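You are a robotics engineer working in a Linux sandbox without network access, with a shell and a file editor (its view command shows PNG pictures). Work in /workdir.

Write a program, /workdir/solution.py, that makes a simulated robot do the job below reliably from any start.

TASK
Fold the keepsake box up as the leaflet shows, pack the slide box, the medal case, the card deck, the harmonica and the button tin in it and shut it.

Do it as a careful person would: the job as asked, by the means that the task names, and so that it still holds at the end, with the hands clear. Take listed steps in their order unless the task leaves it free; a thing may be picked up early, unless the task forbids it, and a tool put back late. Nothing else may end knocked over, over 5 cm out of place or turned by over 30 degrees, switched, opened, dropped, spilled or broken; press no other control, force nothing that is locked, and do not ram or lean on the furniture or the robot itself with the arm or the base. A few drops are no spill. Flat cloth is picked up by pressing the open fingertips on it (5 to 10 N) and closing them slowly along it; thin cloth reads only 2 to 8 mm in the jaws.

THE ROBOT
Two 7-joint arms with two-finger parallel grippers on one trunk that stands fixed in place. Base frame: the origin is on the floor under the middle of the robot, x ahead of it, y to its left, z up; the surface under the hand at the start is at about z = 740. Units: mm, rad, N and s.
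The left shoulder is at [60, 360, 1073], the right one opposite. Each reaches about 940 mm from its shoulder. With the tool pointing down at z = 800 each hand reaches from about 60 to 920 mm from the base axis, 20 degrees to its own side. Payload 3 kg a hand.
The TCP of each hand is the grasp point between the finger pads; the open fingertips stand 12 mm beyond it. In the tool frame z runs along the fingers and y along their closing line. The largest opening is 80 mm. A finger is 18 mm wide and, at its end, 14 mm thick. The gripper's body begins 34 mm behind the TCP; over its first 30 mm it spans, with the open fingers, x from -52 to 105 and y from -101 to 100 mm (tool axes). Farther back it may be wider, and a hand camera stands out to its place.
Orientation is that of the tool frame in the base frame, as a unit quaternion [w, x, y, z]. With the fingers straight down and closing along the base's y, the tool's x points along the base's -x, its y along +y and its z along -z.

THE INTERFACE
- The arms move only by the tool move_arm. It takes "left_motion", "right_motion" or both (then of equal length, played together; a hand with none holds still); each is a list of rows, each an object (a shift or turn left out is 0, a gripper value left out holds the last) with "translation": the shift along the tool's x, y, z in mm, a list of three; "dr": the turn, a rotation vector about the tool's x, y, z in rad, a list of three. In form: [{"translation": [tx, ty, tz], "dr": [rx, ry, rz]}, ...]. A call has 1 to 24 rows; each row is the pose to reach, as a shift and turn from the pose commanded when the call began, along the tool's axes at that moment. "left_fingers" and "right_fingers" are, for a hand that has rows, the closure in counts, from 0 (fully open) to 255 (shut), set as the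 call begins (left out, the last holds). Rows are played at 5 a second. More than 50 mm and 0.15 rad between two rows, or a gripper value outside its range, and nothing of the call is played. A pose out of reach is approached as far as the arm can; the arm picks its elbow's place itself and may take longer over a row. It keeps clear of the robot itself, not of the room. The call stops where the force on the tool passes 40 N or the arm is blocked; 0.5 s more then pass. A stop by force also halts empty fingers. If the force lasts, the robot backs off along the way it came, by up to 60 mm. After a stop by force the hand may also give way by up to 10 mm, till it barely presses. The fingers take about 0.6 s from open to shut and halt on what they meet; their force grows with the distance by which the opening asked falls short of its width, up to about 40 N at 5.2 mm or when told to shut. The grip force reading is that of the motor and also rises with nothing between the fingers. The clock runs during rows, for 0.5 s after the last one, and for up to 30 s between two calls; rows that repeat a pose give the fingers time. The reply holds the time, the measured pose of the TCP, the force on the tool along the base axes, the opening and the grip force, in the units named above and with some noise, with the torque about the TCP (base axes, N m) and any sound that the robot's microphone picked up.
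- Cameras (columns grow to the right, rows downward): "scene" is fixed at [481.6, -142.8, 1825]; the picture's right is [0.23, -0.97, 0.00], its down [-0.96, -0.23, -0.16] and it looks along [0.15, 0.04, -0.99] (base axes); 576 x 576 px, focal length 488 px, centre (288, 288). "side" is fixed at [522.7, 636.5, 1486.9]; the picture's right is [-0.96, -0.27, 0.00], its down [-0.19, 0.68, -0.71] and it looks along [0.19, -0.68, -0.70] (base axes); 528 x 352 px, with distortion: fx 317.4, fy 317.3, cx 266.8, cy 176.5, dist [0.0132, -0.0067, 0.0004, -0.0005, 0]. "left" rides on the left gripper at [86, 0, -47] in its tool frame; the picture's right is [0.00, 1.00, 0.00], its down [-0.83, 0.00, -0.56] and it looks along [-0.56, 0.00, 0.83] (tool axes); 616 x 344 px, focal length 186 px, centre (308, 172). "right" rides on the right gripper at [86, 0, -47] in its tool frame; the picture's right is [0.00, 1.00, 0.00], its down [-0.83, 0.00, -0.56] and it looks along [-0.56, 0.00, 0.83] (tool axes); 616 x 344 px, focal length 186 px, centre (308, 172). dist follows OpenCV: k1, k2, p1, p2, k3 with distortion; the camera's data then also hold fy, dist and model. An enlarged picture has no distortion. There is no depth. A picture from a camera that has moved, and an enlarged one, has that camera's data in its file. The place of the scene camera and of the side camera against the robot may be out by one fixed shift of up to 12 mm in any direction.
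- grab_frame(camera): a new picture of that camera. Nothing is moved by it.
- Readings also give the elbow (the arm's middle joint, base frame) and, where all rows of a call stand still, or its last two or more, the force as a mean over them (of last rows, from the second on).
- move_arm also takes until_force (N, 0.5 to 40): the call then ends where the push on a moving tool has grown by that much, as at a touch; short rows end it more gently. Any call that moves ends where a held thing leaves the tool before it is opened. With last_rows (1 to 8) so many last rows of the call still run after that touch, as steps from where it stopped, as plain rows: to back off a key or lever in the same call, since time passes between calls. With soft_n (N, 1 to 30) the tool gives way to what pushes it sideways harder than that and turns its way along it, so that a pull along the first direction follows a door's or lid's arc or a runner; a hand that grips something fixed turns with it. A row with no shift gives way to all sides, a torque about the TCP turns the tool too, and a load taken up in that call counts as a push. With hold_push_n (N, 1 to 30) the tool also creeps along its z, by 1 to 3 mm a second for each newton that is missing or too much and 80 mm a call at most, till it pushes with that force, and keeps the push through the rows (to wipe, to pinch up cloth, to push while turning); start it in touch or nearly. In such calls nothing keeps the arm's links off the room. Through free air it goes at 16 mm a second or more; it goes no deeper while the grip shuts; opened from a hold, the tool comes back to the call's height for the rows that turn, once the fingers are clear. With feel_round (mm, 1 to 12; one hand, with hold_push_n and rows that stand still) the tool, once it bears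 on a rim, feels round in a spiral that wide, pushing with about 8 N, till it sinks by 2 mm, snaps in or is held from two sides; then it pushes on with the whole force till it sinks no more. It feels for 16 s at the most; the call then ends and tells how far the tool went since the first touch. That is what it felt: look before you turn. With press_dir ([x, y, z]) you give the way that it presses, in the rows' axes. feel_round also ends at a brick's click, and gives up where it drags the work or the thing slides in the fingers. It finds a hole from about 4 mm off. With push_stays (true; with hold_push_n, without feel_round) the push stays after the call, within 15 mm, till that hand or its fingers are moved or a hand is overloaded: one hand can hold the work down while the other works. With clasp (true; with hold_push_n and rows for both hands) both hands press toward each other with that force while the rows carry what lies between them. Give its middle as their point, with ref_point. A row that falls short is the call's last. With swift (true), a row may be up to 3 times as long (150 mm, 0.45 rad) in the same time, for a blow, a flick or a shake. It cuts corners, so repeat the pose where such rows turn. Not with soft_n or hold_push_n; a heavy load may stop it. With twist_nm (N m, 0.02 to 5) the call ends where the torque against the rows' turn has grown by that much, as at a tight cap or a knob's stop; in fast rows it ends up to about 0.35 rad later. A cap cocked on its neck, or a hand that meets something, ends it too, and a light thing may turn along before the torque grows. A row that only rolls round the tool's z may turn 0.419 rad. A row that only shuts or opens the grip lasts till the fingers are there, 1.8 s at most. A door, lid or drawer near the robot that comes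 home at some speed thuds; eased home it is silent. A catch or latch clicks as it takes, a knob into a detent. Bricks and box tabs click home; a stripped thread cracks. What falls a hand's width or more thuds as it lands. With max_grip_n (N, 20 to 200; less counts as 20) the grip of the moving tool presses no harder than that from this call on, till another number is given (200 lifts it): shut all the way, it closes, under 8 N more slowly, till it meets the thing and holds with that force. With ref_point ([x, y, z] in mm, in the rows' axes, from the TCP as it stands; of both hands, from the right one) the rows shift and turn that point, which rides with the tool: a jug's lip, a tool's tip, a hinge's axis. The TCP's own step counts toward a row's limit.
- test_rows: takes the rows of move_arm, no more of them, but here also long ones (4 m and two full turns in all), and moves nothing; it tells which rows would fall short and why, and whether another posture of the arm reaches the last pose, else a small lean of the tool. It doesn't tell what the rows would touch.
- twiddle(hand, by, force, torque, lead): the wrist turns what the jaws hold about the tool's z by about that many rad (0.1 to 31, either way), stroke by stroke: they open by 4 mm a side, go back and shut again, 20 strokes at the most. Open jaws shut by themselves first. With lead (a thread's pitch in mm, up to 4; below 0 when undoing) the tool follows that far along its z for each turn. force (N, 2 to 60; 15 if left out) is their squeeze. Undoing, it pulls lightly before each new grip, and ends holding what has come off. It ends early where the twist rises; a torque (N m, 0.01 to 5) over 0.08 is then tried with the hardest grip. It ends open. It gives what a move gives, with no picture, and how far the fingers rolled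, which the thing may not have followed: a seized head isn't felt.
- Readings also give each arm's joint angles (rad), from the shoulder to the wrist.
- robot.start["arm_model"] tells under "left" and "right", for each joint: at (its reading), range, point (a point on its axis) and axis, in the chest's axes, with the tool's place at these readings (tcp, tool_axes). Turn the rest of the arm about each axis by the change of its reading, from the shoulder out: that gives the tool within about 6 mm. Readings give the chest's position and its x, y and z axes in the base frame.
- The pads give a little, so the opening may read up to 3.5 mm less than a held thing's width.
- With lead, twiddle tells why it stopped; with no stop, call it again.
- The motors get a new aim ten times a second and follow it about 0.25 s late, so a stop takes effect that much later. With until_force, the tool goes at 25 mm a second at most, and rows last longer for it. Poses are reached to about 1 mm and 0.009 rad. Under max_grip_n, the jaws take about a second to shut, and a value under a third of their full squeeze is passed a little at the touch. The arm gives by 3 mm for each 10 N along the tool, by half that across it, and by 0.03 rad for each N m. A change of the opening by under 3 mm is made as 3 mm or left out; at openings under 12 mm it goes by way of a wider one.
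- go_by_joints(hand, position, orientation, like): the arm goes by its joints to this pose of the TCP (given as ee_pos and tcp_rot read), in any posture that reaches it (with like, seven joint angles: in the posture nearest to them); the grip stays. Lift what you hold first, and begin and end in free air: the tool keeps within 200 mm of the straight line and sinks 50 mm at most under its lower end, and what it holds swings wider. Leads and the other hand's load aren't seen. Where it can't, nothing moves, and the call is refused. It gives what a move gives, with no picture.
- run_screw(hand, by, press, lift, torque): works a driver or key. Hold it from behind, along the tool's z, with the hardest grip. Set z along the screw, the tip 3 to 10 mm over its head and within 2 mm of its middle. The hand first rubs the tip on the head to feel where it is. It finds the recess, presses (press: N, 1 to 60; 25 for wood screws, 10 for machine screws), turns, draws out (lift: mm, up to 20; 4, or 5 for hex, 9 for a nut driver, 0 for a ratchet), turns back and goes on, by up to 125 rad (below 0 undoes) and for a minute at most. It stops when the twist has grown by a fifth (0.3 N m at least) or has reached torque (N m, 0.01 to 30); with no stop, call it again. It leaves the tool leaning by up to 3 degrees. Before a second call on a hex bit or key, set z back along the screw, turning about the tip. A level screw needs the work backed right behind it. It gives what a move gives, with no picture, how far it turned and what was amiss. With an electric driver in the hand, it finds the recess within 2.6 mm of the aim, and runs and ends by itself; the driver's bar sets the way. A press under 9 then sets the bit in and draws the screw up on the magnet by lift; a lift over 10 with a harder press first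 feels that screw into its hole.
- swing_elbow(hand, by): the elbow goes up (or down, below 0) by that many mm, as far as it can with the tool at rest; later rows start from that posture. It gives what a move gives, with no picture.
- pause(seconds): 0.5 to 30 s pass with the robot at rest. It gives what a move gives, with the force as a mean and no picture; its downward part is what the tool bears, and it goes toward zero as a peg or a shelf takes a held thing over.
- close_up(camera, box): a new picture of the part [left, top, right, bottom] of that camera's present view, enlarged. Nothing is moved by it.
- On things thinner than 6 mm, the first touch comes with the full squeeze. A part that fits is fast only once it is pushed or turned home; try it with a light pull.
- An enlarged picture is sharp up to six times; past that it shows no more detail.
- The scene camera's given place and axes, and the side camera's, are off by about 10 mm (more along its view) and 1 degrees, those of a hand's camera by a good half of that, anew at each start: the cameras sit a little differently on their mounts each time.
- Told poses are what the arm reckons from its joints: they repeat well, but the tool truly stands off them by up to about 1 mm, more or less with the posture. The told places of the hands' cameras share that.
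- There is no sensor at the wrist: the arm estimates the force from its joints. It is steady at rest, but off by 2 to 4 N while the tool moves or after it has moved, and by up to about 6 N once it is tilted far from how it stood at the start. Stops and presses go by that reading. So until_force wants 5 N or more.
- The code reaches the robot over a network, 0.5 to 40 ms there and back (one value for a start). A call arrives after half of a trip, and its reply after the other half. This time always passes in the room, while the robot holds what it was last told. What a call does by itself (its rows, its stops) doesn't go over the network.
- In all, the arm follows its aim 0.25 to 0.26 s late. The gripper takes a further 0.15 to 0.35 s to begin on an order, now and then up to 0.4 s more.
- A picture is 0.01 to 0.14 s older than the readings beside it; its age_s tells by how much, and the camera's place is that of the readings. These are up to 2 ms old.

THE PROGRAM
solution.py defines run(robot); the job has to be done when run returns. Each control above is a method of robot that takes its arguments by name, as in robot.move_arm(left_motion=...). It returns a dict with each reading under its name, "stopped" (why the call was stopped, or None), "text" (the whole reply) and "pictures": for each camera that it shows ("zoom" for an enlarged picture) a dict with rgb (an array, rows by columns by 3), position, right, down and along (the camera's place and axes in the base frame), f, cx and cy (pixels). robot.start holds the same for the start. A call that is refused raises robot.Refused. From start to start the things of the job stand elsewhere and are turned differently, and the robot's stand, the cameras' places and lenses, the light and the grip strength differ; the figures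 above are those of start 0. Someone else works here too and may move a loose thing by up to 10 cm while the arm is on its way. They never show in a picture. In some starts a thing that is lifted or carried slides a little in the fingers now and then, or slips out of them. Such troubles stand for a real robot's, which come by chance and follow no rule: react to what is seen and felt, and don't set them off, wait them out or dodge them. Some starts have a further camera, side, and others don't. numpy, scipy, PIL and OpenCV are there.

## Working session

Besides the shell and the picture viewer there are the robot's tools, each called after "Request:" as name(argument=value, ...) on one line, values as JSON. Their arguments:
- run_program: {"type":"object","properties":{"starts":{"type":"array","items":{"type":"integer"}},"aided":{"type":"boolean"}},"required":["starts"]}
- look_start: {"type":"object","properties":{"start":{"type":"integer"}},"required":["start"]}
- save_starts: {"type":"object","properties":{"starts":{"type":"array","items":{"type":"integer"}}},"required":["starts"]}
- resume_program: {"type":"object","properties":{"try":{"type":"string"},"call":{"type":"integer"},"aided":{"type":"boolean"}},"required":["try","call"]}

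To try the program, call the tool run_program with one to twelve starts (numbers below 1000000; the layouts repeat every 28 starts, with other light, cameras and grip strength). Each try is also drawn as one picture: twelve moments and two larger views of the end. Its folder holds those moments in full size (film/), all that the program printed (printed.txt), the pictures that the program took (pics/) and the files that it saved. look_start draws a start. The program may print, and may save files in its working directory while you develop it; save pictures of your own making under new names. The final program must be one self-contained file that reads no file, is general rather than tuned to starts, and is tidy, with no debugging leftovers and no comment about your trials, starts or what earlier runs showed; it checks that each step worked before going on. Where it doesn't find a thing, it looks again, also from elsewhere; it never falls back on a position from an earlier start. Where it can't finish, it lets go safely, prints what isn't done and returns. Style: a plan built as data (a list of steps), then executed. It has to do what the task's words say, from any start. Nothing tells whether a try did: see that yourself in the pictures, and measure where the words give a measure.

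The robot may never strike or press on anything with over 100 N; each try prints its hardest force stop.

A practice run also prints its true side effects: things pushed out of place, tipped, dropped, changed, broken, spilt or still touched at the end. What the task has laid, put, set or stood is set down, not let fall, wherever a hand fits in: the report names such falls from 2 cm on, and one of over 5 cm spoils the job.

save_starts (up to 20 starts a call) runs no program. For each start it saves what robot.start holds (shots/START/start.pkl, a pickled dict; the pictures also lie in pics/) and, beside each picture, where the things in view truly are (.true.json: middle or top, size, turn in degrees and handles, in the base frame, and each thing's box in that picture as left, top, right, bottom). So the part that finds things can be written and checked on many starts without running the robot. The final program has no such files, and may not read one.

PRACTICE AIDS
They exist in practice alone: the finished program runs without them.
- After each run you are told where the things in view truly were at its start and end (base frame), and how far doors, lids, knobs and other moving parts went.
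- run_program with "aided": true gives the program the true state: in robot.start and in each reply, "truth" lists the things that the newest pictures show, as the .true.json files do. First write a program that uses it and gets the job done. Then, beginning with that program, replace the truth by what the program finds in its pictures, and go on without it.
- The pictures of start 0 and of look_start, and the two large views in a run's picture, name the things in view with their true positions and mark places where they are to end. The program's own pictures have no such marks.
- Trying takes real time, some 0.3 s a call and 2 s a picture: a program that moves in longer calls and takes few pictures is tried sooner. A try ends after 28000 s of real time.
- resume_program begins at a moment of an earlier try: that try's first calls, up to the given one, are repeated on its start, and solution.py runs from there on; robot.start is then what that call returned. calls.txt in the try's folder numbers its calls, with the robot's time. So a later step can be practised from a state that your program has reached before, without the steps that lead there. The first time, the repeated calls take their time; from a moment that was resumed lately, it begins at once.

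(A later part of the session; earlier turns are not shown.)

```bash
cd /workdir && cat src/f_job.py
```

```text
# ----------------------------------------------------------------------------------- the job

GOOD_FIT = 0.6      # this share of the blank's silhouette has to fit the picture
GRID = np.stack(np.meshgrid(np.arange(380.0, 1000, 5), np.arange(-760.0, 760, 5), indexing='ij'), axis=-1)


def near(place, radius):
    """A test of whether a spot lies within radius of place, in plan."""
    return lambda spot: np.linalg.norm(spot - place[:2]) < radius


class Bench:
    """Seeing what lies on the table, and moving it about."""

    def __init__(self, robot):
        self.arms = Arms(robot)
        self.cameras = {hand: Camera() for hand in HANDS}
        self.gain = {}                  # of each gripper, in N for each mm that it falls short
        self.blank = Blank()
        self.work = Blank()             # where the blank is to lie while it is folded
        self.bare = np.zeros(GRID.shape[:2], bool)
        self.edge = None                # the x of the table's front edge
        self.places = {}                # of the keepsakes: x, y and yaw
        self.packed = set()
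        self.held = None                # the hand and the keepsake in it
        self.holder = None              # the hand that presses the blank down

    def view(self, hand, of_load=False):
        picture = self.arms.picture(hand)
        load = ()
        if self.held and self.held[0] == hand and not of_load:
            load = (THINGS[self.held[1]].body((0, 0, 0), -TABLE - 9 - TIP, 8) - [0, 0, 4]) * [1, 1, -1]
        return View(picture, self.cameras[hand], self.arms.flip, self.arms.pose(hand), self.arms.gap(hand), load)

    def overviews(self, x=500.0, y=250.0, height=320.0):
        for hand in HANDS:
            self.arms.travel(hand, (np.array([x, y * SIDE[hand], TABLE + height]), DOWN), gap=0)
        return [self.view(hand) for hand in HANDS]

    # ---- the blank

    def find_blank(self):
        for spot in ((500, 250, 320), (580, 300, 290), (450, 220, 340)):
            state, share = search_blank(self.overviews(*spot), self.blank.state)
            if share > 0.2:
                break
        else:
            raise GiveUp('the blank is not to be seen')
        if abs(state[2]) > 90 and not self.places:
            self.arms.mirror()
            self.cameras = {hand: self.cameras[OTHER[hand]] for hand in HANDS}
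            state[1:3] = -state[1], wrap(180 - state[2])
        self.blank.state = state

    def tune_camera(self, hand):
        """Work out how the hand's camera sits, from high and low looks at the flat blank, and how hard it grips."""
        camera = self.cameras[hand]
        for _ in range(3):
            self.arms.take_turn(hand)
            views, squeezes = [], []
            for yaw, x, y, height in ((0, -20, -110, 230), (75, 0, -90, 150), (90, -90, -30, 85), (0, -50, 110, 110),
                                      (-75, 0, 100, 150), (-90, -90, -30, 85)):
                spot = self.blank.point(x, 70 + (100 + y) * SIDE[hand], height)
                self.arms.travel(hand, (self.within_reach(hand, spot), rz(yaw * SIDE[hand]) @ DOWN), gap=0, height=85)
                views.append(self.view(hand))
                squeezes.append(self.arms.read(hand, 'finger_force'))
            self.gain[hand] = float(np.clip(np.median(squeezes) / 8.2, 2, 5))
            state, _ = coarse_pose(views, self.blank.state, 16, 3)
            for view in views:
                view.balance(state)
            for _ in range(3):
                state, share = fine_fit(views, state, pose_doubt(), camera)
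            if share > 0.8:
                self.blank.state = state
                return
            camera.mount = np.zeros(6)
            self.find_blank()
        raise GiveUp(f'the pictures of the {hand} camera do not agree')

    def measure(self, views, spans=None):
        """Fit the blank to the views; spans gives the hinges that have moved, each with its possible range."""
        spans = spans or {}
        doubt = pose_doubt(2.5, 0.8) + np.where(self.blank.state != 0, 2.0, 0.0)
        doubt[[INDEX[hinge] for hinge in spans]] = 12.0
        fits = []
        for step in (0, 8, 40):
            state = self.blank.state
            if step:
                state, _ = coarse_pose(views, state, step, 2 if step < 10 else 4)
            trials = [state]
            for hinge, span in spans.items():
                trials = [bent for trial in trials
                          for bent in coarse_angles(views, trial, hinge, *span)[:3 if len(trials) == 1 else 1]]
            fits += [(*fine_fit(views, trial, doubt), 0.05 * rank) for rank, trial in enumerate(trials)]
            covers = [sum(view.overlap(faces(fit[0])) for view in views) for fit in fits]
            merits = [share - cost + cover / max(*covers, 1) for (_, share, cost), cover in zip(fits, covers)]
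            state, share, _ = fits[np.argmax(merits)]
            if share > 0.88:
                break
        if share > GOOD_FIT:
            self.blank.state = state
        return share > GOOD_FIT

    def look(self, hand, poses, spans=None, gap=None):
        """Measure the blank from the poses that poses() gives for it, and end at the last of them."""
        for attempt in range(5):
            before = self.blank.state.copy()
            views = []
            for point, rotation in poses():
                self.arms.travel(hand, (self.within_reach(hand, point), rotation), gap, height=80)
                views.append(self.view(hand))
            if self.measure(views, spans):
                change = abs(self.blank.state - before)
                if max(change[:2]) < 15 and change[2] < 4:
                    return
            else:
                self.look_again(hand, spans, attempt)
        raise GiveUp('the blank is lost from sight')

    def look_again(self, hand, spans, attempt):
        """Look for the blank from higher up."""
        spot = self.blank.point(-80, 160 if hand == 'left' else 0, max(220, self.blank.height + 40) + 30 * attempt)
        self.arms.travel(hand, (self.within_reach(hand, spot), DOWN))
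        views = [self.view(hand)]
        if not self.measure(views, spans):
            state, share = search_blank(views, self.blank.state)
            if share > 0.3:
                self.blank.state = state

    def hover(self, x, y, height, yaw=0.0):
        """The pose with the fingertips at this point of the blank's frame, pointing down."""
        return tip_pose(self.blank.point(x, y, height), self.blank.axes @ rz(yaw) @ DOWN)

    def choose_work_place(self, margin, nearest, farthest, y):
        """Have the middle of the base margin in from the table's edge, as far as the hands' reach allows."""
        self.work.state[:2] = np.clip(self.edge + margin, nearest, farthest), y

    def make_room(self, *place):
        self.choose_work_place(*place)
        self.clear_way()

    def shift_blank(self, *place):
        self.choose_work_place(*place)
        self.settle(leeway=16)

    def off_place(self):
        """How far the blank is from its work place."""
        return max(np.linalg.norm(self.blank.point(0, y) - self.work.point(0, y)) for y in (-100, 250))

    def drag(self, hand, handle, thickness, leeway):
        """Draw the blank to its work place by a wall; handle() gives the hand's pose astride that wall."""
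        arms, blank = self.arms, self.blank
        for _ in range(5):
            if self.off_place() < leeway:
                return
            self.clear_way()
            arms.take_turn(hand)
            self.look(hand, lambda: [raised(handle(), 80)], gap=36)
            if self.off_place() < leeway or any(self.in_the_way(*item) for item in self.places.items()):
                continue
            p, r = handle()
            arms.move(hand, [(p - 40 * r[:, 2], r)])
            if not arms.touch(hand, (p, r), 9):
                arms.grip(hand, 0, rows=6, max_grip_n=20)
                if abs(arms.gap(hand) - thickness) < 3:
                    blank.state[:3] = self.work.state[:3]
                    arms.move(hand, [handle()], step=12, swing=2)
                arms.grip(hand, 36, max_grip_n=200)
            arms.shift(hand, -40 * arms.aim[hand][1][:, 2])
            self.look(hand, lambda: [raised(handle(), 80)])
        raise GiveUp('the blank cannot be drawn to where the hands reach it')

    def settle(self, leeway=12.0):
        """Bring the blank back to its work place by the near side wall."""
        hand = self.hand_for(self.blank.point(-100, 0))

        def handle():
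            crease = Crease(self.blank, 'near side', hand)
            out, height = 38 * unit(crease.angle)
            return crease.point(out, HALF_CARD + height), crease.tilted(crease.angle - 90)

        self.drag(hand, handle, 3.5, leeway)

    def hold_down(self, hand, y):
        """Keep the blank down with the shut fingers of one hand, which leans away from the other."""
        def pose(height):
            rotation = self.blank.axes @ rx(-15 * SIDE[hand]) @ rz(-90 * SIDE[hand]) @ DOWN
            return tip_pose(self.blank.point(0, y, height), rotation, x=HALF_FINGER)

        self.arms.take_turn(hand)
        self.look(hand, lambda: [pose(115)], gap=0)
        self.press_on(hand, pose(3), 25)

    def press_on(self, hand, pose, force):
        self.arms.move(hand, [raised(pose, 12), raised(pose, 3)])
        self.holder = hand
        self.arms.bear(hand, self.arms.force(hand) + force * UP)

    def release(self):
        if self.holder:
            hand, self.holder = self.holder, None
            self.arms.rise(hand, 110)

    # ---- the keepsakes

    def survey(self):
        """Find the table's edge, its bare parts and the keepsakes."""
        for spot in ((540, 300, 300), (650, 400, 260), (560, 220, 220)):
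            views = self.overviews(*spot)
            for view in views:
                pixels, seen = view.project(np.insert(GRID, 2, TABLE, axis=-1))
                self.bare |= seen & (view.sample(view.table, pixels) > 0.9)
            self.edge = float(GRID[np.argmax(self.bare.sum(axis=1) > 30), 0, 0])
            for name in THINGS:
                if name not in self.places:
                    self.sight(name, views, self.on_table)
            if len(self.places) == len(THINGS):
                return
        raise GiveUp('not found: ' + ', '.join(name for name in THINGS if name not in self.places))

    def on_table(self, point):
        return self.edge < point[0] < 1050 and abs(point[1]) < 720

    def floor_at(self, point):
        """How high over the table a keepsake lies there."""
        x, y, _ = self.blank.local(np.array([*point[:2], TABLE]))
        under = [THINGS[name].height for name in self.packed
                 if np.linalg.norm(THINGS[name].footprint(self.places[name]) - point[:2], axis=1).min() < 10]
        return 3.0 + max(under, default=0) if abs(x) < 100 and -105 < y < 360 else 0.0

    def sight(self, name, views, allowed, floor=0.0):
        """Note where the views show the keepsake; False if they do not."""
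        best = 0.0
        for view in views:
            pose, fit = find_thing(view, name, self.blank.state, self.edge, allowed, floor)
            if fit > 0.4 and fit - np.linalg.norm(pose[:2] - view.origin[:2]) / 2000 > best:
                best = fit - np.linalg.norm(pose[:2] - view.origin[:2]) / 2000
                self.places[name] = pose
        if best and THINGS[name].is_round:
            spot = self.places[name][:2]
            room = {yaw: min(self.finger_room(name, [*spot, yaw]), 10) - abs(yaw) / 100 for yaw in range(-90, 91, 30)}
            self.places[name] = np.append(spot, max(room, key=room.get))
        return best > 0

    def seek(self, name):
        """Look for a keepsake that is not where it was."""
        last = self.places[name]
        hand = self.hand_for(last)
        spots = [(last[0] - 60, np.clip(last[1], -420, 420), 200), (540, 300 * SIDE[hand], 300),
                 (*self.blank.point(-70, 0)[:2], 220), (640, 400 * SIDE[hand], 260), (540, -150 * SIDE[hand], 300)]
        self.arms.take_turn(hand)
        for x, y, height in spots:
            self.arms.travel(hand, (self.within_reach(hand, (max(x, 450), y, TABLE + height), 740), DOWN), gap=0)
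            if self.sight(name, [self.view(hand)], self.on_table):
                return
        raise GiveUp(f'the {name} is lost from sight')

    @staticmethod
    def hand_for(point):
        return 'left' if point[1] > 40 else 'right'

    @staticmethod
    def within_reach(hand, point, most=REACH - 10):
        way = np.array(point[:2]) - SHOULDER[hand][:2]
        return np.append(SHOULDER[hand][:2] + way * min(1.0, most / np.linalg.norm(way)), point[2])

    def room_round(self, points, name):
        """The least distance, in plan, from the points to any standing card or any other keepsake on the same level."""
        card = faces(self.blank.state)[1]
        others = [THINGS[other].footprint(place) for other, place in self.places.items()
                  if other != name and (other not in self.packed or self.floor_at(self.places[name]) < 10)]
        things = np.concatenate([card[card[:, 2] > TABLE + 12, :2], *others])
        return np.linalg.norm(points[:, None] - things, axis=2).min()

    def finger_room(self, name, place):
        """How much the open fingers have to spare beside the keepsake."""
        across = (THINGS[name].width / 2 + 14) * unit(place[2] + 90)
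        return self.room_round(place[:2] + np.outer([-1, 1], across), name) - 11

    def in_the_way(self, name, place):
        """Whether the blank, on its way to the work place, or the hands there would meet the keepsake."""
        if name in self.packed:
            return False
        points = THINGS[name].footprint(place)
        now, goal = self.blank.state[:3], self.work.state[:3]
        gaps = [distance_to_blank(points, now + (goal - now) * part) for part in np.linspace(0, 1, 9)]
        by_handle = np.linalg.norm(points - self.blank.point(-160, 0)[:2], axis=1).min() < 35
        return gaps[-1] < 30 or min(gaps) < min(12, gaps[0] - 3) or by_handle

    def spare_place(self, hand, name):
        """A place on the table for the keepsake that is near, out of the way and not by an end of the table."""
        table = np.zeros(self.bare.shape, np.uint8)
        outlines, _ = cv2.findContours(np.uint8(self.bare), cv2.RETR_EXTERNAL, cv2.CHAIN_APPROX_NONE)
        cv2.drawContours(table, outlines, -1, 1, -1)
        low, high = GRID[0, np.flatnonzero(table.sum(axis=0) > 20)[[0, -1]], 1]
        thing = THINGS[name]
        table = cv2.erode(table, np.ones((int(thing.length + 30) // 5 | 1, int(thing.width + 30) // 5 | 1)))
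        options = []
        for spot in GRID[::3, ::3][table[::3, ::3] > 0]:
            if not 380 < reach(hand, spot) < 745 or spot[1] * SIDE[hand] > 600:
                continue
            place = np.append(spot, 0.0)
            points = THINGS[name].footprint(place)
            gap = min(distance_to_blank(points, self.work.state), distance_to_blank(points, self.blank.state) + 15)
            room = self.room_round(points, name) if gap > 36 else 0
            if room > 25:
                by_end = 115 - min(spot[1] - low, high - spot[1])
                cramped = np.maximum(0, [by_end, 60 - gap, 45 - room]) @ [20, 5, 5]
                options.append((np.linalg.norm(spot - self.places[name][:2]) + cramped, place))
        for _, place in sorted(options, key=lambda option: option[0]):
            if not self.in_the_way(name, place):
                return place
        raise GiveUp(f'there is no room to put the {name} aside')

    def clear_way(self):
        """Put aside the keepsakes that lie where the blank is to be folded."""
        for name in THINGS:
            for _ in range(4):
                if not self.in_the_way(name, self.places[name]):
                    break
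                hand = self.approach(name)
                place = self.spare_place(hand, name)
                if self.take(hand, name):
                    self.put_down(hand, name, place, clearance=28)

    @staticmethod
    def grasp_pose(hand, place, floor):
        yaw = wrap(place[2], 180)
        if abs(yaw) > 80:
            yaw = wrap(yaw + 90 * SIDE[hand], 180) - 90 * SIDE[hand]
        return tip_pose([place[0], place[1], TABLE + floor + 9], rz(yaw) @ DOWN)

    def approach(self, name):
        """Bring a hand over the keepsake, ready to take it, and return that hand."""
        arms = self.arms
        for attempt in range(10):
            place = self.places[name]
            hand, floor = self.hand_for(place), self.floor_at(place)
            arms.take_turn(hand)
            far = reach(hand, place) > REACH
            if far:
                spot = self.within_reach(hand, (*place[:2], TABLE + 120), 750)
                pose = spot, rz(heading(place - SHOULDER[hand])) @ DOWN
            else:
                pose = raised(self.grasp_pose(hand, place, floor), 90)
            arms.travel(hand, pose, gap=min(80, THINGS[name].width + 18))
            if not self.sight(name, [self.view(hand)], near(place, 130), floor):
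                self.seek(name)
                continue
            change, place = self.places[name] - place, self.places[name]
            if far and reach(hand, place) > REACH:
                self.slide(hand, name, self.nearer_spot(hand, name))
            elif not far and np.linalg.norm(change[:2]) < 15 and abs(wrap(change[2], 180)) < 10:
                if self.finger_room(name, place) > 0 or attempt > 5:
                    return hand
                self.slide(hand, name, self.freer_spot(name))
        raise GiveUp(f'the {name} cannot be reached')

    def nearer_spot(self, hand, name):
        """Where a keepsake can be slid to, so that the hand reaches it."""
        place = self.places[name]

        def option(swerve):
            ways = place[:2] - np.outer(np.arange(5, 260, 5), unit(heading(place - SHOULDER[hand]) + swerve))
            path = ways[:np.argmax([reach(hand, way) < REACH - 25 for way in ways]) + 1]
            room = min(self.room_round(path, name), distance_to_blank(path, self.blank.state) + 30)
            return min(room, THINGS[name].radius + 30) - abs(swerve) / 10, path[-1]

        return max(map(option, range(-45, 46, 15)), key=lambda option: option[0])[1]

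    def freer_spot(self, name):
        """Where a keepsake can be slid to, so that the fingers fit beside it."""
        def merit(shift):
            place = self.places[name] + [*shift, 0]
            room = min(self.finger_room(name, place), self.room_round(THINGS[name].footprint(place), name), 12)
            return room - np.linalg.norm(shift) / 20 - 50 * (place[0] < self.edge + 40)

        shifts = [length * unit(angle) for length in (14, 28) for angle in range(0, 360, 30)]
        return self.places[name][:2] + max(shifts, key=merit)

    def slide(self, hand, name, end):
        """Slide a keepsake to end with a fingertip on its top."""
        arms, place = self.arms, self.places[name]
        facing, top = rz(heading(place - SHOULDER[hand])), TABLE + self.floor_at(place) + THINGS[name].height

        def pose(spot):
            lean = np.clip((reach(hand, spot) - 770) / 3.3, 8, 35)
            return tip_pose([*spot, top], facing @ ry(-lean) @ DOWN, x=HALF_FINGER)

        start = pose(place[:2])
        arms.move(hand, [(start[0] + 80 * UP + 30 * arms.inward(hand), start[1]), raised(start, 40), raised(start, 15),
                         raised(start, 3)], gap=0)
        arms.bear(hand, arms.force(hand) + 12 * UP, steps=5)
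        sunk = arms.aim[hand][0] - start[0]
        arms.move(hand, [(p + sunk, r) for p, r in map(pose, np.linspace(place[:2], end, 6)[1:])], step=8, swing=2.5)
        arms.rise(hand, 60)
        self.places[name] = np.append(end, place[2])

    def holds(self, hand, name):
        return any(abs(self.arms.gap(hand) - stance.width + 1) < 5 for stance in THINGS[name].stances)

    def is_centred(self, hand, name):
        """Whether the hand's camera shows that the keepsake is held by its middle."""
        view = self.view(hand, of_load=True)
        position = self.arms.pose(hand)[0]
        floor = position[2] - TABLE - TIP - 9
        pose, fit = find_thing(view, name, self.blank.state, self.edge, near(position, 90), floor)
        return fit > 0.4 and near(position, 12)(pose[:2])

    def take(self, hand, name):
        """Grip the keepsake that the hand hovers over; False if that failed."""
        arms, place = self.arms, self.places[name]
        pose = self.grasp_pose(hand, place, self.floor_at(place))
        if abs(wrap(heading(pose[1][:, 0]) - heading(arms.aim[hand][1][:, 0]))) > 90:
            pose = pose[0], rz(180) @ pose[1]
        arms.move(hand, [raised(pose, 50), raised(pose, 22)])
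        if arms.touch(hand, pose, 9):
            arms.shift(hand, 3 * UP)
        arms.grip(hand, 0, rows=6, max_grip_n=20)
        if self.holds(hand, name):
            self.held = hand, name
            return True
        arms.grip(hand, min(80, arms.gap(hand) + 15), max_grip_n=200)
        arms.rise(hand, 70)
        return False

    def lower(self, hand, pose):
        """Set the held keepsake down at pose and let go; False if it came to rest on something else."""
        arms = self.arms
        arms.touch(hand, raised(pose, -1), 7)
        if arms.pose(hand)[0][2] > pose[0][2] + 12:
            arms.shift(hand, 8 * UP)
            return False
        arms.grip(hand, arms.gap(hand) + 7.5, max_grip_n=200)
        self.held = None
        arms.move(hand, [raised(pose, 25), raised(pose, 100)], step=25)
        return True

    def put_down(self, hand, name, place, clearance):
        """Carry the held keepsake to a place on the table."""
        floor = self.floor_at(place)
        pose = self.grasp_pose(hand, place, floor)
        self.arms.travel(hand, raised(pose, clearance), height=clearance + 9 + TIP)
        if not self.holds(hand, name):
            self.held = None
            self.seek(name)
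        elif self.lower(hand, pose):
            self.places[name] = place
            if not self.sight(name, [self.view(hand)], near(place, 100), floor):
                self.seek(name)
        else:
            raise Stopped(f'the {name} does not come down on the table')
```

```bash
cd /workdir && cat src/g_fold.py
```

```text
# The roll of the inner wall: y and z of the inner fingertip's edge, the hand's lean and its gap.
ROLL = ((-150, 70, 36, 45), (-122, 58, 36, 45), (-99, 57, 36, 45), (-85, 61, 36, 45), (-72.5, 64, 36, 45),
        (-68, 53, 27, 46), (-68.5, 43.5, 19, 42.5), (-72, 34.5, 11, 37.5), (-76, 26, 3, 33))

# The tucking in of the flap: the angles of the lid and the flap that the fingers are set for.
FOLD_FLAP = ((73, 25), (73, 45), (73, 62), (73, 78), (73, 94))
SINK_FLAP = ((74, 117), (78, 117), (81, 110), (83, 101))


def along_front(angle):
    """The direction, as (y, z), of a front panel that has been raised by angle."""
    return unit(180 - angle)


class Job(Bench):
    """The steps of the leaflet, and the packing."""

    def raise_panel(self, name, aim, least):
        """Fold a panel up till it stays at about aim, and at least at least."""
        hand = self.hand_for(self.blank.point(*PANELS[name].hinge))

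        def poses():
            crease = Crease(self.blank, name, hand)
            return [crease.above(-170, 82), crease.above(-5, 72)]

        goal, swept = aim / SET, None
        for _ in range(14):
            self.arms.take_turn(hand)
            self.look(hand, poses, {name: (-4, 124)}, gap=80)
            crease = Crease(self.blank, name, hand)
            if crease.angle > least:
                return
            if swept == goal:
                goal = min(goal + (aim - crease.angle) / SET, 178)
            if name != 'near side' and self.off_place() > (25 if reach(hand, crease.origin) < REACH - 15 else 12):
                self.settle()
                swept = None
                continue
            pinch = Pinch(self.arms, hand, crease, self.gain[hand])
            try:
                swept = pinch.sweep(goal) if crease.length * unit(crease.angle)[1] > 23 else pinch.climb()
            except Stopped:
                swept = None
            pinch.leave()
        raise GiveUp(f'the {name} does not stay up')

    def crease_sides(self):
        """Press both side walls far over, so that they stay upright."""
        self.settle(leeway=20)
        self.hold_down('left', 240)
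        for name in ('far side', 'near side'):
            def poses():
                crease = Crease(self.blank, name, 'right')
                return [crease.above(-150, 90), crease.above(0, 85)]

            ears = [name.replace('side', end + ' ear') for end in ('front', 'back')]
            self.look('right', poses, {name: (40, 124)}, gap=0)
            for goal in (160, 164, 168):
                if self.blank[name] < 90:
                    self.press_over('right', Crease(self.blank, name, 'right'), goal)
                    self.blank[ears[0]] = self.blank[ears[1]] = -42
                    self.look('right', poses, {name: (40, 124), ears[1]: (-56, 4)})
            if self.blank[name] < 84:
                raise GiveUp(f'the {name} leans out')
        self.release()

    def press_over(self, hand, crease, goal, most=31):
        """Push a standing wall inward with shut fingers, then press on its edge till it is at goal."""
        arms = self.arms

        def pose(angle, radius, off=0.0):
            out, height = radius * unit(angle) + (HALF_CARD + off) * unit(angle - 90)
            return crease.pose(crease.point(out, HALF_CARD + height), 0, 0)

        start = pose(crease.angle, 43, 11)
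        arms.move(hand, [raised(start, 45), start])
        zero = arms.force(hand)
        arms.move(hand, [pose(90, 43), pose(105, 43), pose(120, 46), pose(130, 52), pose(135, 56)], step=8)
        for _ in range(14):
            height = arms.pose(hand)[0][2] - TIP - TABLE - 2.8
            angle = 180 - np.degrees(np.arcsin(np.clip(height / crease.length, 0, 1)))
            if angle > goal:
                break
            shift = arms.trim(hand, zero + most * UP, 3.5)
            lead = (crease.point(crease.length * unit(angle + 3)[0] + FINGER - 5, 0) - arms.pose(hand)[0]) @ crease.out
            arms.move(hand, [(arms.aim[hand][0] + shift + (np.clip(lead, -3, 3) - shift @ crease.out) * crease.out,
                              crease.level)] * 3)
        arms.pause(4)
        arms.move(hand, [pose(150, 47), pose(135, 43), pose(120, 43), pose(105, 43), pose(90, 43, 3)], step=6)
        arms.rise(hand, 45)

    def fold_ears(self, end, aim):
        """Swing the two ears of one end in, while the other hand keeps the blank down."""
        hand, sign = ('left', 1) if end == 'back' else ('right', -1)
        self.settle(leeway=20)
        self.hold_down(OTHER[hand], -185 if end == 'back' else 220)
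        for side, across in (('far', 1), ('near', -1)):
            name = f'{side} {end} ear'

            def pose(angle, off=0.0):
                rotation = self.blank.axes @ rx(-20 * sign) @ DOWN
                along, normal = unit(angle - 90), unit(angle)
                spot = (42 if angle > 0 else 30) * along - (HALF_CARD + off) * normal
                spot[0] -= HALF_FINGER * np.clip(5 * normal[0], -1, 1)
                if angle < 0:
                    spot[0] = 59.8 * along[0] - HALF_CARD - HALF_FINGER - off
                point = self.blank.point(across * (101.6 - spot[0]), sign * (103.2 - spot[1]), 20)
                return tip_pose(point, rotation, y=-sign * FINGER)

            def poses():
                return [self.hover(across * 90, sign * 110, 110)]

            for attempt in range(4):
                self.look(hand, poses, {name: (-56, 100)}, gap=0)
                if self.blank[name] > 45:
                    break
                if attempt == 3:
                    raise GiveUp(f'the {name} does not stay in')
                first = min(self.blank[name] - 6, -10)
                self.arms.move(hand, [raised(pose(first, 6), 60), pose(first, 6)])
                goal = aim / SET
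                path = (first / 2, 1, 10, 20, 30, 45, 60, 75, 90, 105, 120, 135, goal)
                self.arms.move(hand, [pose(angle) for angle in path], step=7)
                self.arms.pause(4)
                self.arms.move(hand, [pose(angle) for angle in (130, 110, 90, 75)], step=8)
                self.arms.rise(hand, 60)
                self.blank[name], self.blank[f'{side} side'] = aim, 89
            self.blank[name] = aim
        self.arms.park(hand)
        self.release()

    def look_at_front(self, spans):
        self.arms.straighten('right')
        self.look('right', lambda: [self.hover(0, -240, 100), self.hover(0, -140, 130)], spans, gap=56)

    def raise_front(self):
        """Lift the front wall, with the standing inner wall as its handle."""
        arms, blank = self.arms, self.blank
        self.settle(leeway=20)
        self.hold_down('left', 220)
        for _ in range(4):
            self.look_at_front({'front wall': (-2, 94), 'wall top': (10, 110)})
            low = blank['front wall']
            if low > 33:
                return

            def pose(angle, out=0.0):
                handle = 75 + angle / 3
                y, z = [-106.5, HALF_CARD] + 51.1 * along_front(angle) + (36.5 + out) * along_front(handle)
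                return blank.point(0, y, z), blank.axes @ rx(90 - handle) @ DOWN

            arms.move('right', [raised(pose(low, 45), 30), pose(low, 45), pose(low)])
            arms.grip('right', 0, rows=6, max_grip_n=20)
            if 1 < arms.gap('right') < 6:
                arms.move('right', [pose(angle) for angle in np.linspace(low, 88, 8)], step=4)
                arms.pause(4)
                arms.move('right', [pose(75), pose(62)], step=5)
                blank['front wall'], blank['wall top'] = 46, 43
            arms.grip('right', 44, max_grip_n=200)
            arms.rise('right', 60)
        raise GiveUp('the front wall does not stay up')

    def jaws(self, y, z, lean, gap):
        """The pose with the right hand astride the front wall, its inner fingertip's edge at (y, z)."""
        return tip_pose(self.blank.point(0, y, z), self.blank.axes @ rx(lean) @ DOWN, y=gap / 2)

    def roll_inner_wall(self):
        """Stand the front wall up with the outer finger, and roll the inner wall down with the inner one."""
        if not self.holder:
            self.hold_down('left', 220)
        self.arms.travel('right', self.jaws(-172, 80, 36, 45), gap=45, height=135)
        for y, z, lean, gap in ROLL:
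            self.arms.move('right', [self.jaws(y, z, lean, gap)], gap, step=6, swing=3.5)
        self.release()

    def astride(self, lean):
        """The pose with the double wall deep between the fingers."""
        return self.blank.point(0, -103.2, 26), self.blank.axes @ rx(lean) @ DOWN

    def press_wall(self, gap, strokes=0, force=28):
        """Press on the double wall with the palm. Each stroke draws its top inward, while the fingers give way."""
        arms = self.arms
        arms.grip('right', gap, max_grip_n=200)
        arms.move('right', [self.astride(0)], swing=4)
        wanted = arms.force('right') + force * UP
        arms.bear('right', wanted, limit=3)
        for stroke in range(1, strokes + 1):
            arms.shift('right', self.blank.axes @ [0, 3, 0], gap + 4 * min(stroke, 3), step=1)
            arms.bear('right', wanted, limit=2, steps=2)
        arms.pause(3)
        arms.shift('right', UP * (self.astride(0)[0] - arms.aim['right'][0])[2], gap, step=4)

    def seat_tabs(self):
        """Pinch the double wall and rock the hand, which works the tabs into their slots, till they click."""
        arms = self.arms
        arms.move('right', [self.jaws(-78, 14, -12, 35)], gap=35, step=8, swing=3.5)
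        for _ in range(4):
            arms.move('right', [self.astride(-12)] * 5, gap=0, step=3, max_grip_n=24)
            for _ in range(4):
                if not arms.clicks:
                    arms.move('right', [self.astride(lean) for lean in (3, 3, -12, -12)], swing=2)
            if not arms.clicks and arms.gap('right') > 14:
                self.press_wall(arms.gap('right') + 6, strokes=6)
            elif not arms.clicks:
                self.press_wall(15, strokes=2)
                self.press_wall(10)
                self.press_wall(13)
            if arms.clicks:
                self.press_wall(32, force=33)
                break
        else:
            arms.grip('right', 80)
        arms.rise('right', 70)

    def lock_front(self):
        """Roll the inner wall over the ears, and press its tabs into their slots."""
        arms, blank = self.arms, self.blank
        for attempt in range(5):
            if attempt or not self.holder:
                self.look_at_front({'front wall': (30, 94), 'inner wall': (0, 110)})
            if blank['front wall'] < 82:
                arms.clicks = 0
                self.roll_inner_wall()
            else:
                arms.travel('right', self.jaws(-70, 30, 0, 50), gap=50)
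            blank['front wall'], blank['wall top'], blank['inner wall'] = 89, 70, 50
            self.seat_tabs()
            if arms.clicks:
                blank['wall top'] = blank['inner wall'] = 90
                self.look_at_front({'front wall': (30, 94)})
                if blank['front wall'] > 82:
                    return
        raise GiveUp('the tabs of the front wall do not catch')

    # ---- packing

    def is_packed(self, name):
        corners = self.blank.local(THINGS[name].body(self.places[name]))
        return bool((abs(corners[:, :2]) < 104).all())

    def pack(self, name):
        """Lay a keepsake in its place in the box."""
        arms, blank = self.arms, self.blank
        x, y, yaw = THINGS[name].spot
        for attempt in range(10):
            hand = self.approach(name)
            if not self.take(hand, name):
                continue

            def pose(height=0.0, nudge=0.0):
                return self.hover(*([x, y] + nudge * unit(yaw)), 12 + height, -yaw * SIDE[hand])

            arms.shift(hand, 15 * UP, step=8)
            self.look(hand, lambda: [self.hover(0, 0, 72), pose(60)])
            if not self.holds(hand, name):
                self.held = None
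                self.seek(name)
                continue
            if attempt < 5 and not self.is_centred(hand, name):
                arms.move(hand, [self.hover(0, 0, 72)])
                if not self.is_centred(hand, name):
                    self.put_down(hand, name, self.places[name], clearance=62)
                    continue
            for nudge in (0, 7, -7, 14, -14):
                arms.move(hand, [pose(arms.aim[hand][0][2] - pose()[0][2], nudge)])
                if self.lower(hand, pose(0, nudge)):
                    break
            else:
                raise Stopped(f'the {name} does not go down in the box')
            self.places[name] = np.append(blank.point(x, y)[:2], blank.yaw + yaw)
            if not self.sight(name, [self.view(hand)], lambda spot: self.floor_at(spot) > 0, 3.0):
                self.seek(name)
            if self.is_packed(name):
                self.packed.add(name)
                return
        raise GiveUp(f'the {name} is not in the box')

    # ---- the lid

    def lid_point(self, back, lid, length):
        """The point (y, z) that lies at length along the lid."""
        return [106.5, HALF_CARD] + 51.1 * unit(back) + length * unit(back + lid)

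    def look_at_lid(self, hand):
        self.arms.take_turn(hand)
        self.look(hand, lambda: [self.hover(-200, 160 + 100 * SIDE[hand], 260)],
                  {'back wall': (0, 90), 'lid': (0, 70)}, gap=50)

    def on_flap(self, back, lid, lean, pull=0.0, out=0.0):
        """The pose of a hand that holds the flap, at these angles of the back wall, the lid and the hand."""
        y, z = self.lid_point(back, lid, 203.5 + pull) + (30 + out) * unit(90 + lean)
        return self.blank.point(-30, y, z), self.blank.axes @ rx(lean) @ ry(-15) @ DOWN

    def take_flap(self, hand):
        """Grip the flap, and return the angles at which it is held."""
        back, lid = self.blank['back wall'], self.blank['lid']
        angles = back, lid, np.clip(back + lid + self.blank['flap'] - 75, -12, 55)
        self.arms.move(hand, [self.on_flap(*angles, out=70), self.on_flap(*angles)], gap=60)
        self.arms.grip(hand, 0, rows=6, max_grip_n=20)
        self.check_flap(hand)
        return angles

    def check_flap(self, hand):
        if not 1 < self.arms.gap(hand) < 7:
            raise Stopped('the flap is not in the fingers')

    def swing_lid(self, hand, first, last, pull=0.0):
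        """Swing the held flap from the first angles to the last, on an arc that is wider than the lid's by pull."""
        self.blank['back wall'] = 28        # where it springs back to, should the hand have to let go
        for stretch in np.split(np.linspace(0, 1, 31)[1:], 10):
            way = [first + np.subtract(last, first) * [part, min(1, 3.5 * part), part] for part in stretch]
            self.arms.move(hand, [self.on_flap(*angles, pull) for angles in way], step=14)
            self.arms.tuck_elbow(hand)
            self.check_flap(hand)

    def swing_back_wall(self, hold, force, top, end):
        """Swing the flap to the angles top and then to end, while the right hand presses on the box at hold()."""
        arms = self.arms
        arms.take_turn('right')
        self.look('right', lambda: [self.hover(0, -80, 130)], gap=0)
        arms.travel('right', raised(hold(), 70))
        self.press_on('right', hold(), force)
        self.look('left', lambda: [self.hover(-70, 330, self.blank.height + 75)], gap=50)
        self.swing_lid('left', self.take_flap('left'), top, pull=4)
        arms.pause(4)
        self.swing_lid('left', top, end, pull=2)
        arms.pause(3)
        arms.grip('left', 64, max_grip_n=200)
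        arms.move('left', [self.on_flap(*end, out=70)])
        self.blank['back wall'] = end[0]
        self.release()

    def crease_back_wall(self):
        """Bend the back wall with the base held down and the lid taut, so that the lid's own crease stays stiff."""
        for _ in range(3):
            self.look_at_lid('left')
            if self.blank['back wall'] > 10:
                return
            self.swing_back_wall(lambda: self.hover(0, -5, 3, -45), 25, (62, 0, 3), (25, 0, -10))
        raise GiveUp('the back wall does not take a crease')

    def fold_back_wall(self):
        """Fold the back wall upright and, since it does not stay so by itself, lay it open again for the packing."""
        def hold():
            return tip_pose(self.blank.point(35, -104.5, 54), self.blank.axes @ rx(42) @ DOWN, y=-FINGER)

        self.look_at_lid('left')
        for _ in range(3):
            self.swing_back_wall(hold, 13, (95, 0, 28), (0.5, 0, 12))
            self.look_at_lid('left')
            if self.blank['back wall'] + self.blank['lid'] < 14:
                return
        raise GiveUp('the lid does not stay open')

    def draw_box_along(self, *place):
        """Draw the box by its front wall to where both hands reach the lid."""
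        self.choose_work_place(*place)
        self.drag('right', lambda: self.hover(0, -103.2, 38), 9.5, 15)

    def backing(self, x, y, z, lean):
        """The left hand's pose for leaning its shut fingers on the box from behind."""
        return tip_pose(self.blank.point(x, y, z), self.blank.axes @ rx(-lean) @ rz(-90) @ DOWN, x=-HALF_FINGER)

    def raise_lid(self):
        """Stand the back wall and the lid up, and back them with the left hand."""
        arms, blank = self.arms, self.blank
        self.look_at_lid('right')
        if blank['lid'] > 30:
            raise GiveUp('the lid has sprung open')
        upright = 88, 8, 66
        self.swing_lid('right', self.take_flap('right'), upright)
        self.holder = 'left'
        blank['back wall'], blank['lid'], blank['flap'] = 86, 6, 58
        arms.move('left', [self.backing(-65, 220, 130, 55)], gap=0)
        arms.move('left', [self.backing(-65, 120, 112, 55), self.backing(-65, 104, 112, 55)], step=12)
        arms.pause(2)
        arms.aim['left'] = arms.pose('left')
        arms.grip('right', 60, max_grip_n=200)
        arms.move('right', [self.on_flap(*upright, out=55)], gap=80)
        self.look('right', lambda: [self.hover(-40, -90, 260)], {'lid': (-4, 36)})

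    def straddle(self, lid, flap, back=45.0, gap=None, lean=None):
        """The right hand's pose and gap with one fingertip on the lid and the other on the flap."""
        on_lid = self.lid_point(88, lid, 203 - back) + HALF_CARD * unit(lid - 2)
        on_flap = self.lid_point(88, lid, 203) + 22 * unit(88 + lid + flap) + HALF_CARD * unit(lid + flap - 2)
        gap = gap or float(np.linalg.norm(on_lid - on_flap))
        lean = heading(on_lid - on_flap) if lean is None else lean
        return tip_pose(self.blank.point(35, *on_lid), self.blank.axes @ rx(lean) @ DOWN, y=gap / 2), gap

    def lid_slope(self):
        """Look by how many degrees the lid stands open."""
        self.blank['back wall'], self.blank['flap'] = 88, 87
        self.look('right', lambda: [self.hover(-40, -90, 260), self.hover(-140, -110, 195)],
                  {'lid': (36, 100), 'back wall': (36, 90), 'flap': (36, 92)}, gap=80)
        if self.blank['back wall'] < 70:
            raise GiveUp('the back wall has not come up')
        return 180 - self.blank['back wall'] - self.blank['lid']

    def pinch_lid(self, angles, more=0):
        """Take the right hand's fingertips through these angles of the lid and the flap."""
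        for lid, flap in angles:
            pose, gap = self.straddle(lid, flap + more)
            self.arms.move('right', [pose] * 2, gap, step=10, swing=3.5)

    def tuck_flap(self):
        """Bring the lid down and tuck its flap in behind the front wall, with the left hand as a stop for the box."""
        arms, blank = self.arms, self.blank
        if not self.holder:
            self.raise_lid()
        position, rotation = arms.aim['left']
        behind = blank.local(position + rotation @ [-HALF_FINGER, 0, TIP])[1] + 18
        start = tip_pose(blank.point(35, behind, 237), blank.axes @ rx(-8) @ DOWN, y=40)
        arms.travel('right', raised(start, 60), height=325)
        if arms.touch('right', start, 9):
            raise Stopped('the fingers do not pass the top of the lid')
        arms.move('right', [self.straddle(lid, 105, 18 + lid / 5, 80, -8)[0] for lid in (8, 16, 24, 32)], step=12)
        arms.move('left', [self.backing(-65, 122, 112, 55), self.backing(30, 122, 40, 35),
                           self.backing(30, 109.3, 40, 35)], step=12)
        descent = [(lid, 105, 25, 80, -10) for lid in (40, 48, 56, 62, 68, 73)]
        for _ in range(3):
            arms.move('right', [self.straddle(*angles)[0] for angles in descent], step=12)
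            free = arms.force('right')[2]
            self.pinch_lid(FOLD_FLAP)
            for more in (0, 12, 24):
                self.pinch_lid(SINK_FLAP, more)
                if arms.force('right')[2] < free + 9:       # else the flap's edge stands on the front wall
                    break
            pose, gap = self.straddle(*SINK_FLAP[-1], gap=56)
            arms.move('right', [pose] * 3, gap)
            arms.rise('right', 190)
            blank['lid'] = 86
            if self.lid_slope() < 14:
                return
            arms.travel('right', self.straddle(*descent[0])[0], height=270)
        raise GiveUp('the flap does not go in')

    def press_lid(self):
        """Press the lid flush with the walls."""
        arms = self.arms
        for _ in range(3):
            arms.travel('right', self.hover(0, -60, 85), gap=0, height=135)
            arms.touch('right', self.hover(0, -60, 53), 14)
            arms.pause(4)
            arms.rise('right', 60)
            if self.holder:
                self.holder = None
                arms.shift('left', self.blank.axes @ [0, 60, 0])
                arms.park('left')
            self.blank['lid'] = 92
            if self.lid_slope() < 3.5:
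                return
        raise GiveUp('the lid does not stay shut')

    def let_go(self):
        """Put down what is held, open the fingers and take both hands clear, the one that holds the blank last."""
        arms = self.arms
        for hand in sorted(HANDS, key=lambda hand: hand == self.holder):
            try:
                if self.held and self.held[0] == hand and self.holds(hand, self.held[1]):
                    name = self.held[1]
                    self.put_down(hand, name, self.places[name], clearance=62)
                if arms.gap(hand) > 1:
                    arms.grip(hand, 80, max_grip_n=200)
                if hand != self.holder:
                    arms.lift(hand, self.blank.height + 50)
                arms.park(hand)
            except (Stopped, GiveUp):
                continue
        self.held = self.holder = None

    def stand_clear(self):
        for hand in HANDS:
            self.arms.park(hand)


PLAN = [
    ('find the blank', Job.find_blank),
    ('tune the left camera', Job.tune_camera, 'left'),
    ('tune the right camera', Job.tune_camera, 'right'),
    ('find the keepsakes', Job.survey),
    ('make room', Job.make_room, 120, 600, 630, -30),
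    ('raise the near side wall', Job.raise_panel, 'near side', 73, 62),
    ('draw the blank into reach', Job.settle),
    ('raise the far side wall', Job.raise_panel, 'far side', 73, 62),
    ('crease the side walls upright', Job.crease_sides),
    ('fold the back ears in', Job.fold_ears, 'back', 88),
    ('fold the front ears in', Job.fold_ears, 'front', 85),
    ('shift the blank till the wings lie on the table', Job.shift_blank, 150, 600, 700, -30),
    ('crease the inner wall', Job.raise_panel, 'wall top', 66, 52),
    ('raise the front wall', Job.raise_front),
    ('roll the inner wall into its slots', Job.lock_front),
    ('raise the far wing', Job.raise_panel, 'far wing', 97, 91),
    ('raise the near wing', Job.raise_panel, 'near wing', 97, 91),
    ('raise the flap', Job.raise_panel, 'flap', 58, 48),
    ('draw the box into reach', Job.shift_blank, 150, 600, 655, -30),
    ('crease the back wall', Job.crease_back_wall),
    ('fold the back wall up and open it again', Job.fold_back_wall),
    *[(f'pack the {name}', Job.pack, name) for name in THINGS],
    ('draw the box along', Job.draw_box_along, 112, 620, 660, -205),
    ('raise the back wall and the lid', Job.raise_lid),
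    ('bring the lid down and tuck its flap in', Job.tuck_flap),
    ('press the lid shut', Job.press_lid),
    ('take the hands clear', Job.stand_clear),
]


def carry_out(job, action, arguments, tries=3):
    """Do one step; where a move of it is stopped, let go and begin it anew."""
    for _ in range(tries):
        try:
            return action(job, *arguments)
        except Stopped as stop:
            why = stop
            job.let_go()
    raise GiveUp(why)


def run(robot):
    job = Job(robot)
    for number, (_, action, *arguments) in enumerate(PLAN):
        try:
            carry_out(job, action, arguments)
        except (GiveUp, robot.Refused) as why:
            job.let_go()
            print(f'Gave up: {why}. Not done: ' + '; '.join(step[0] for step in PLAN[number:]))
            return
    print('The box is folded, packed and shut.')
```

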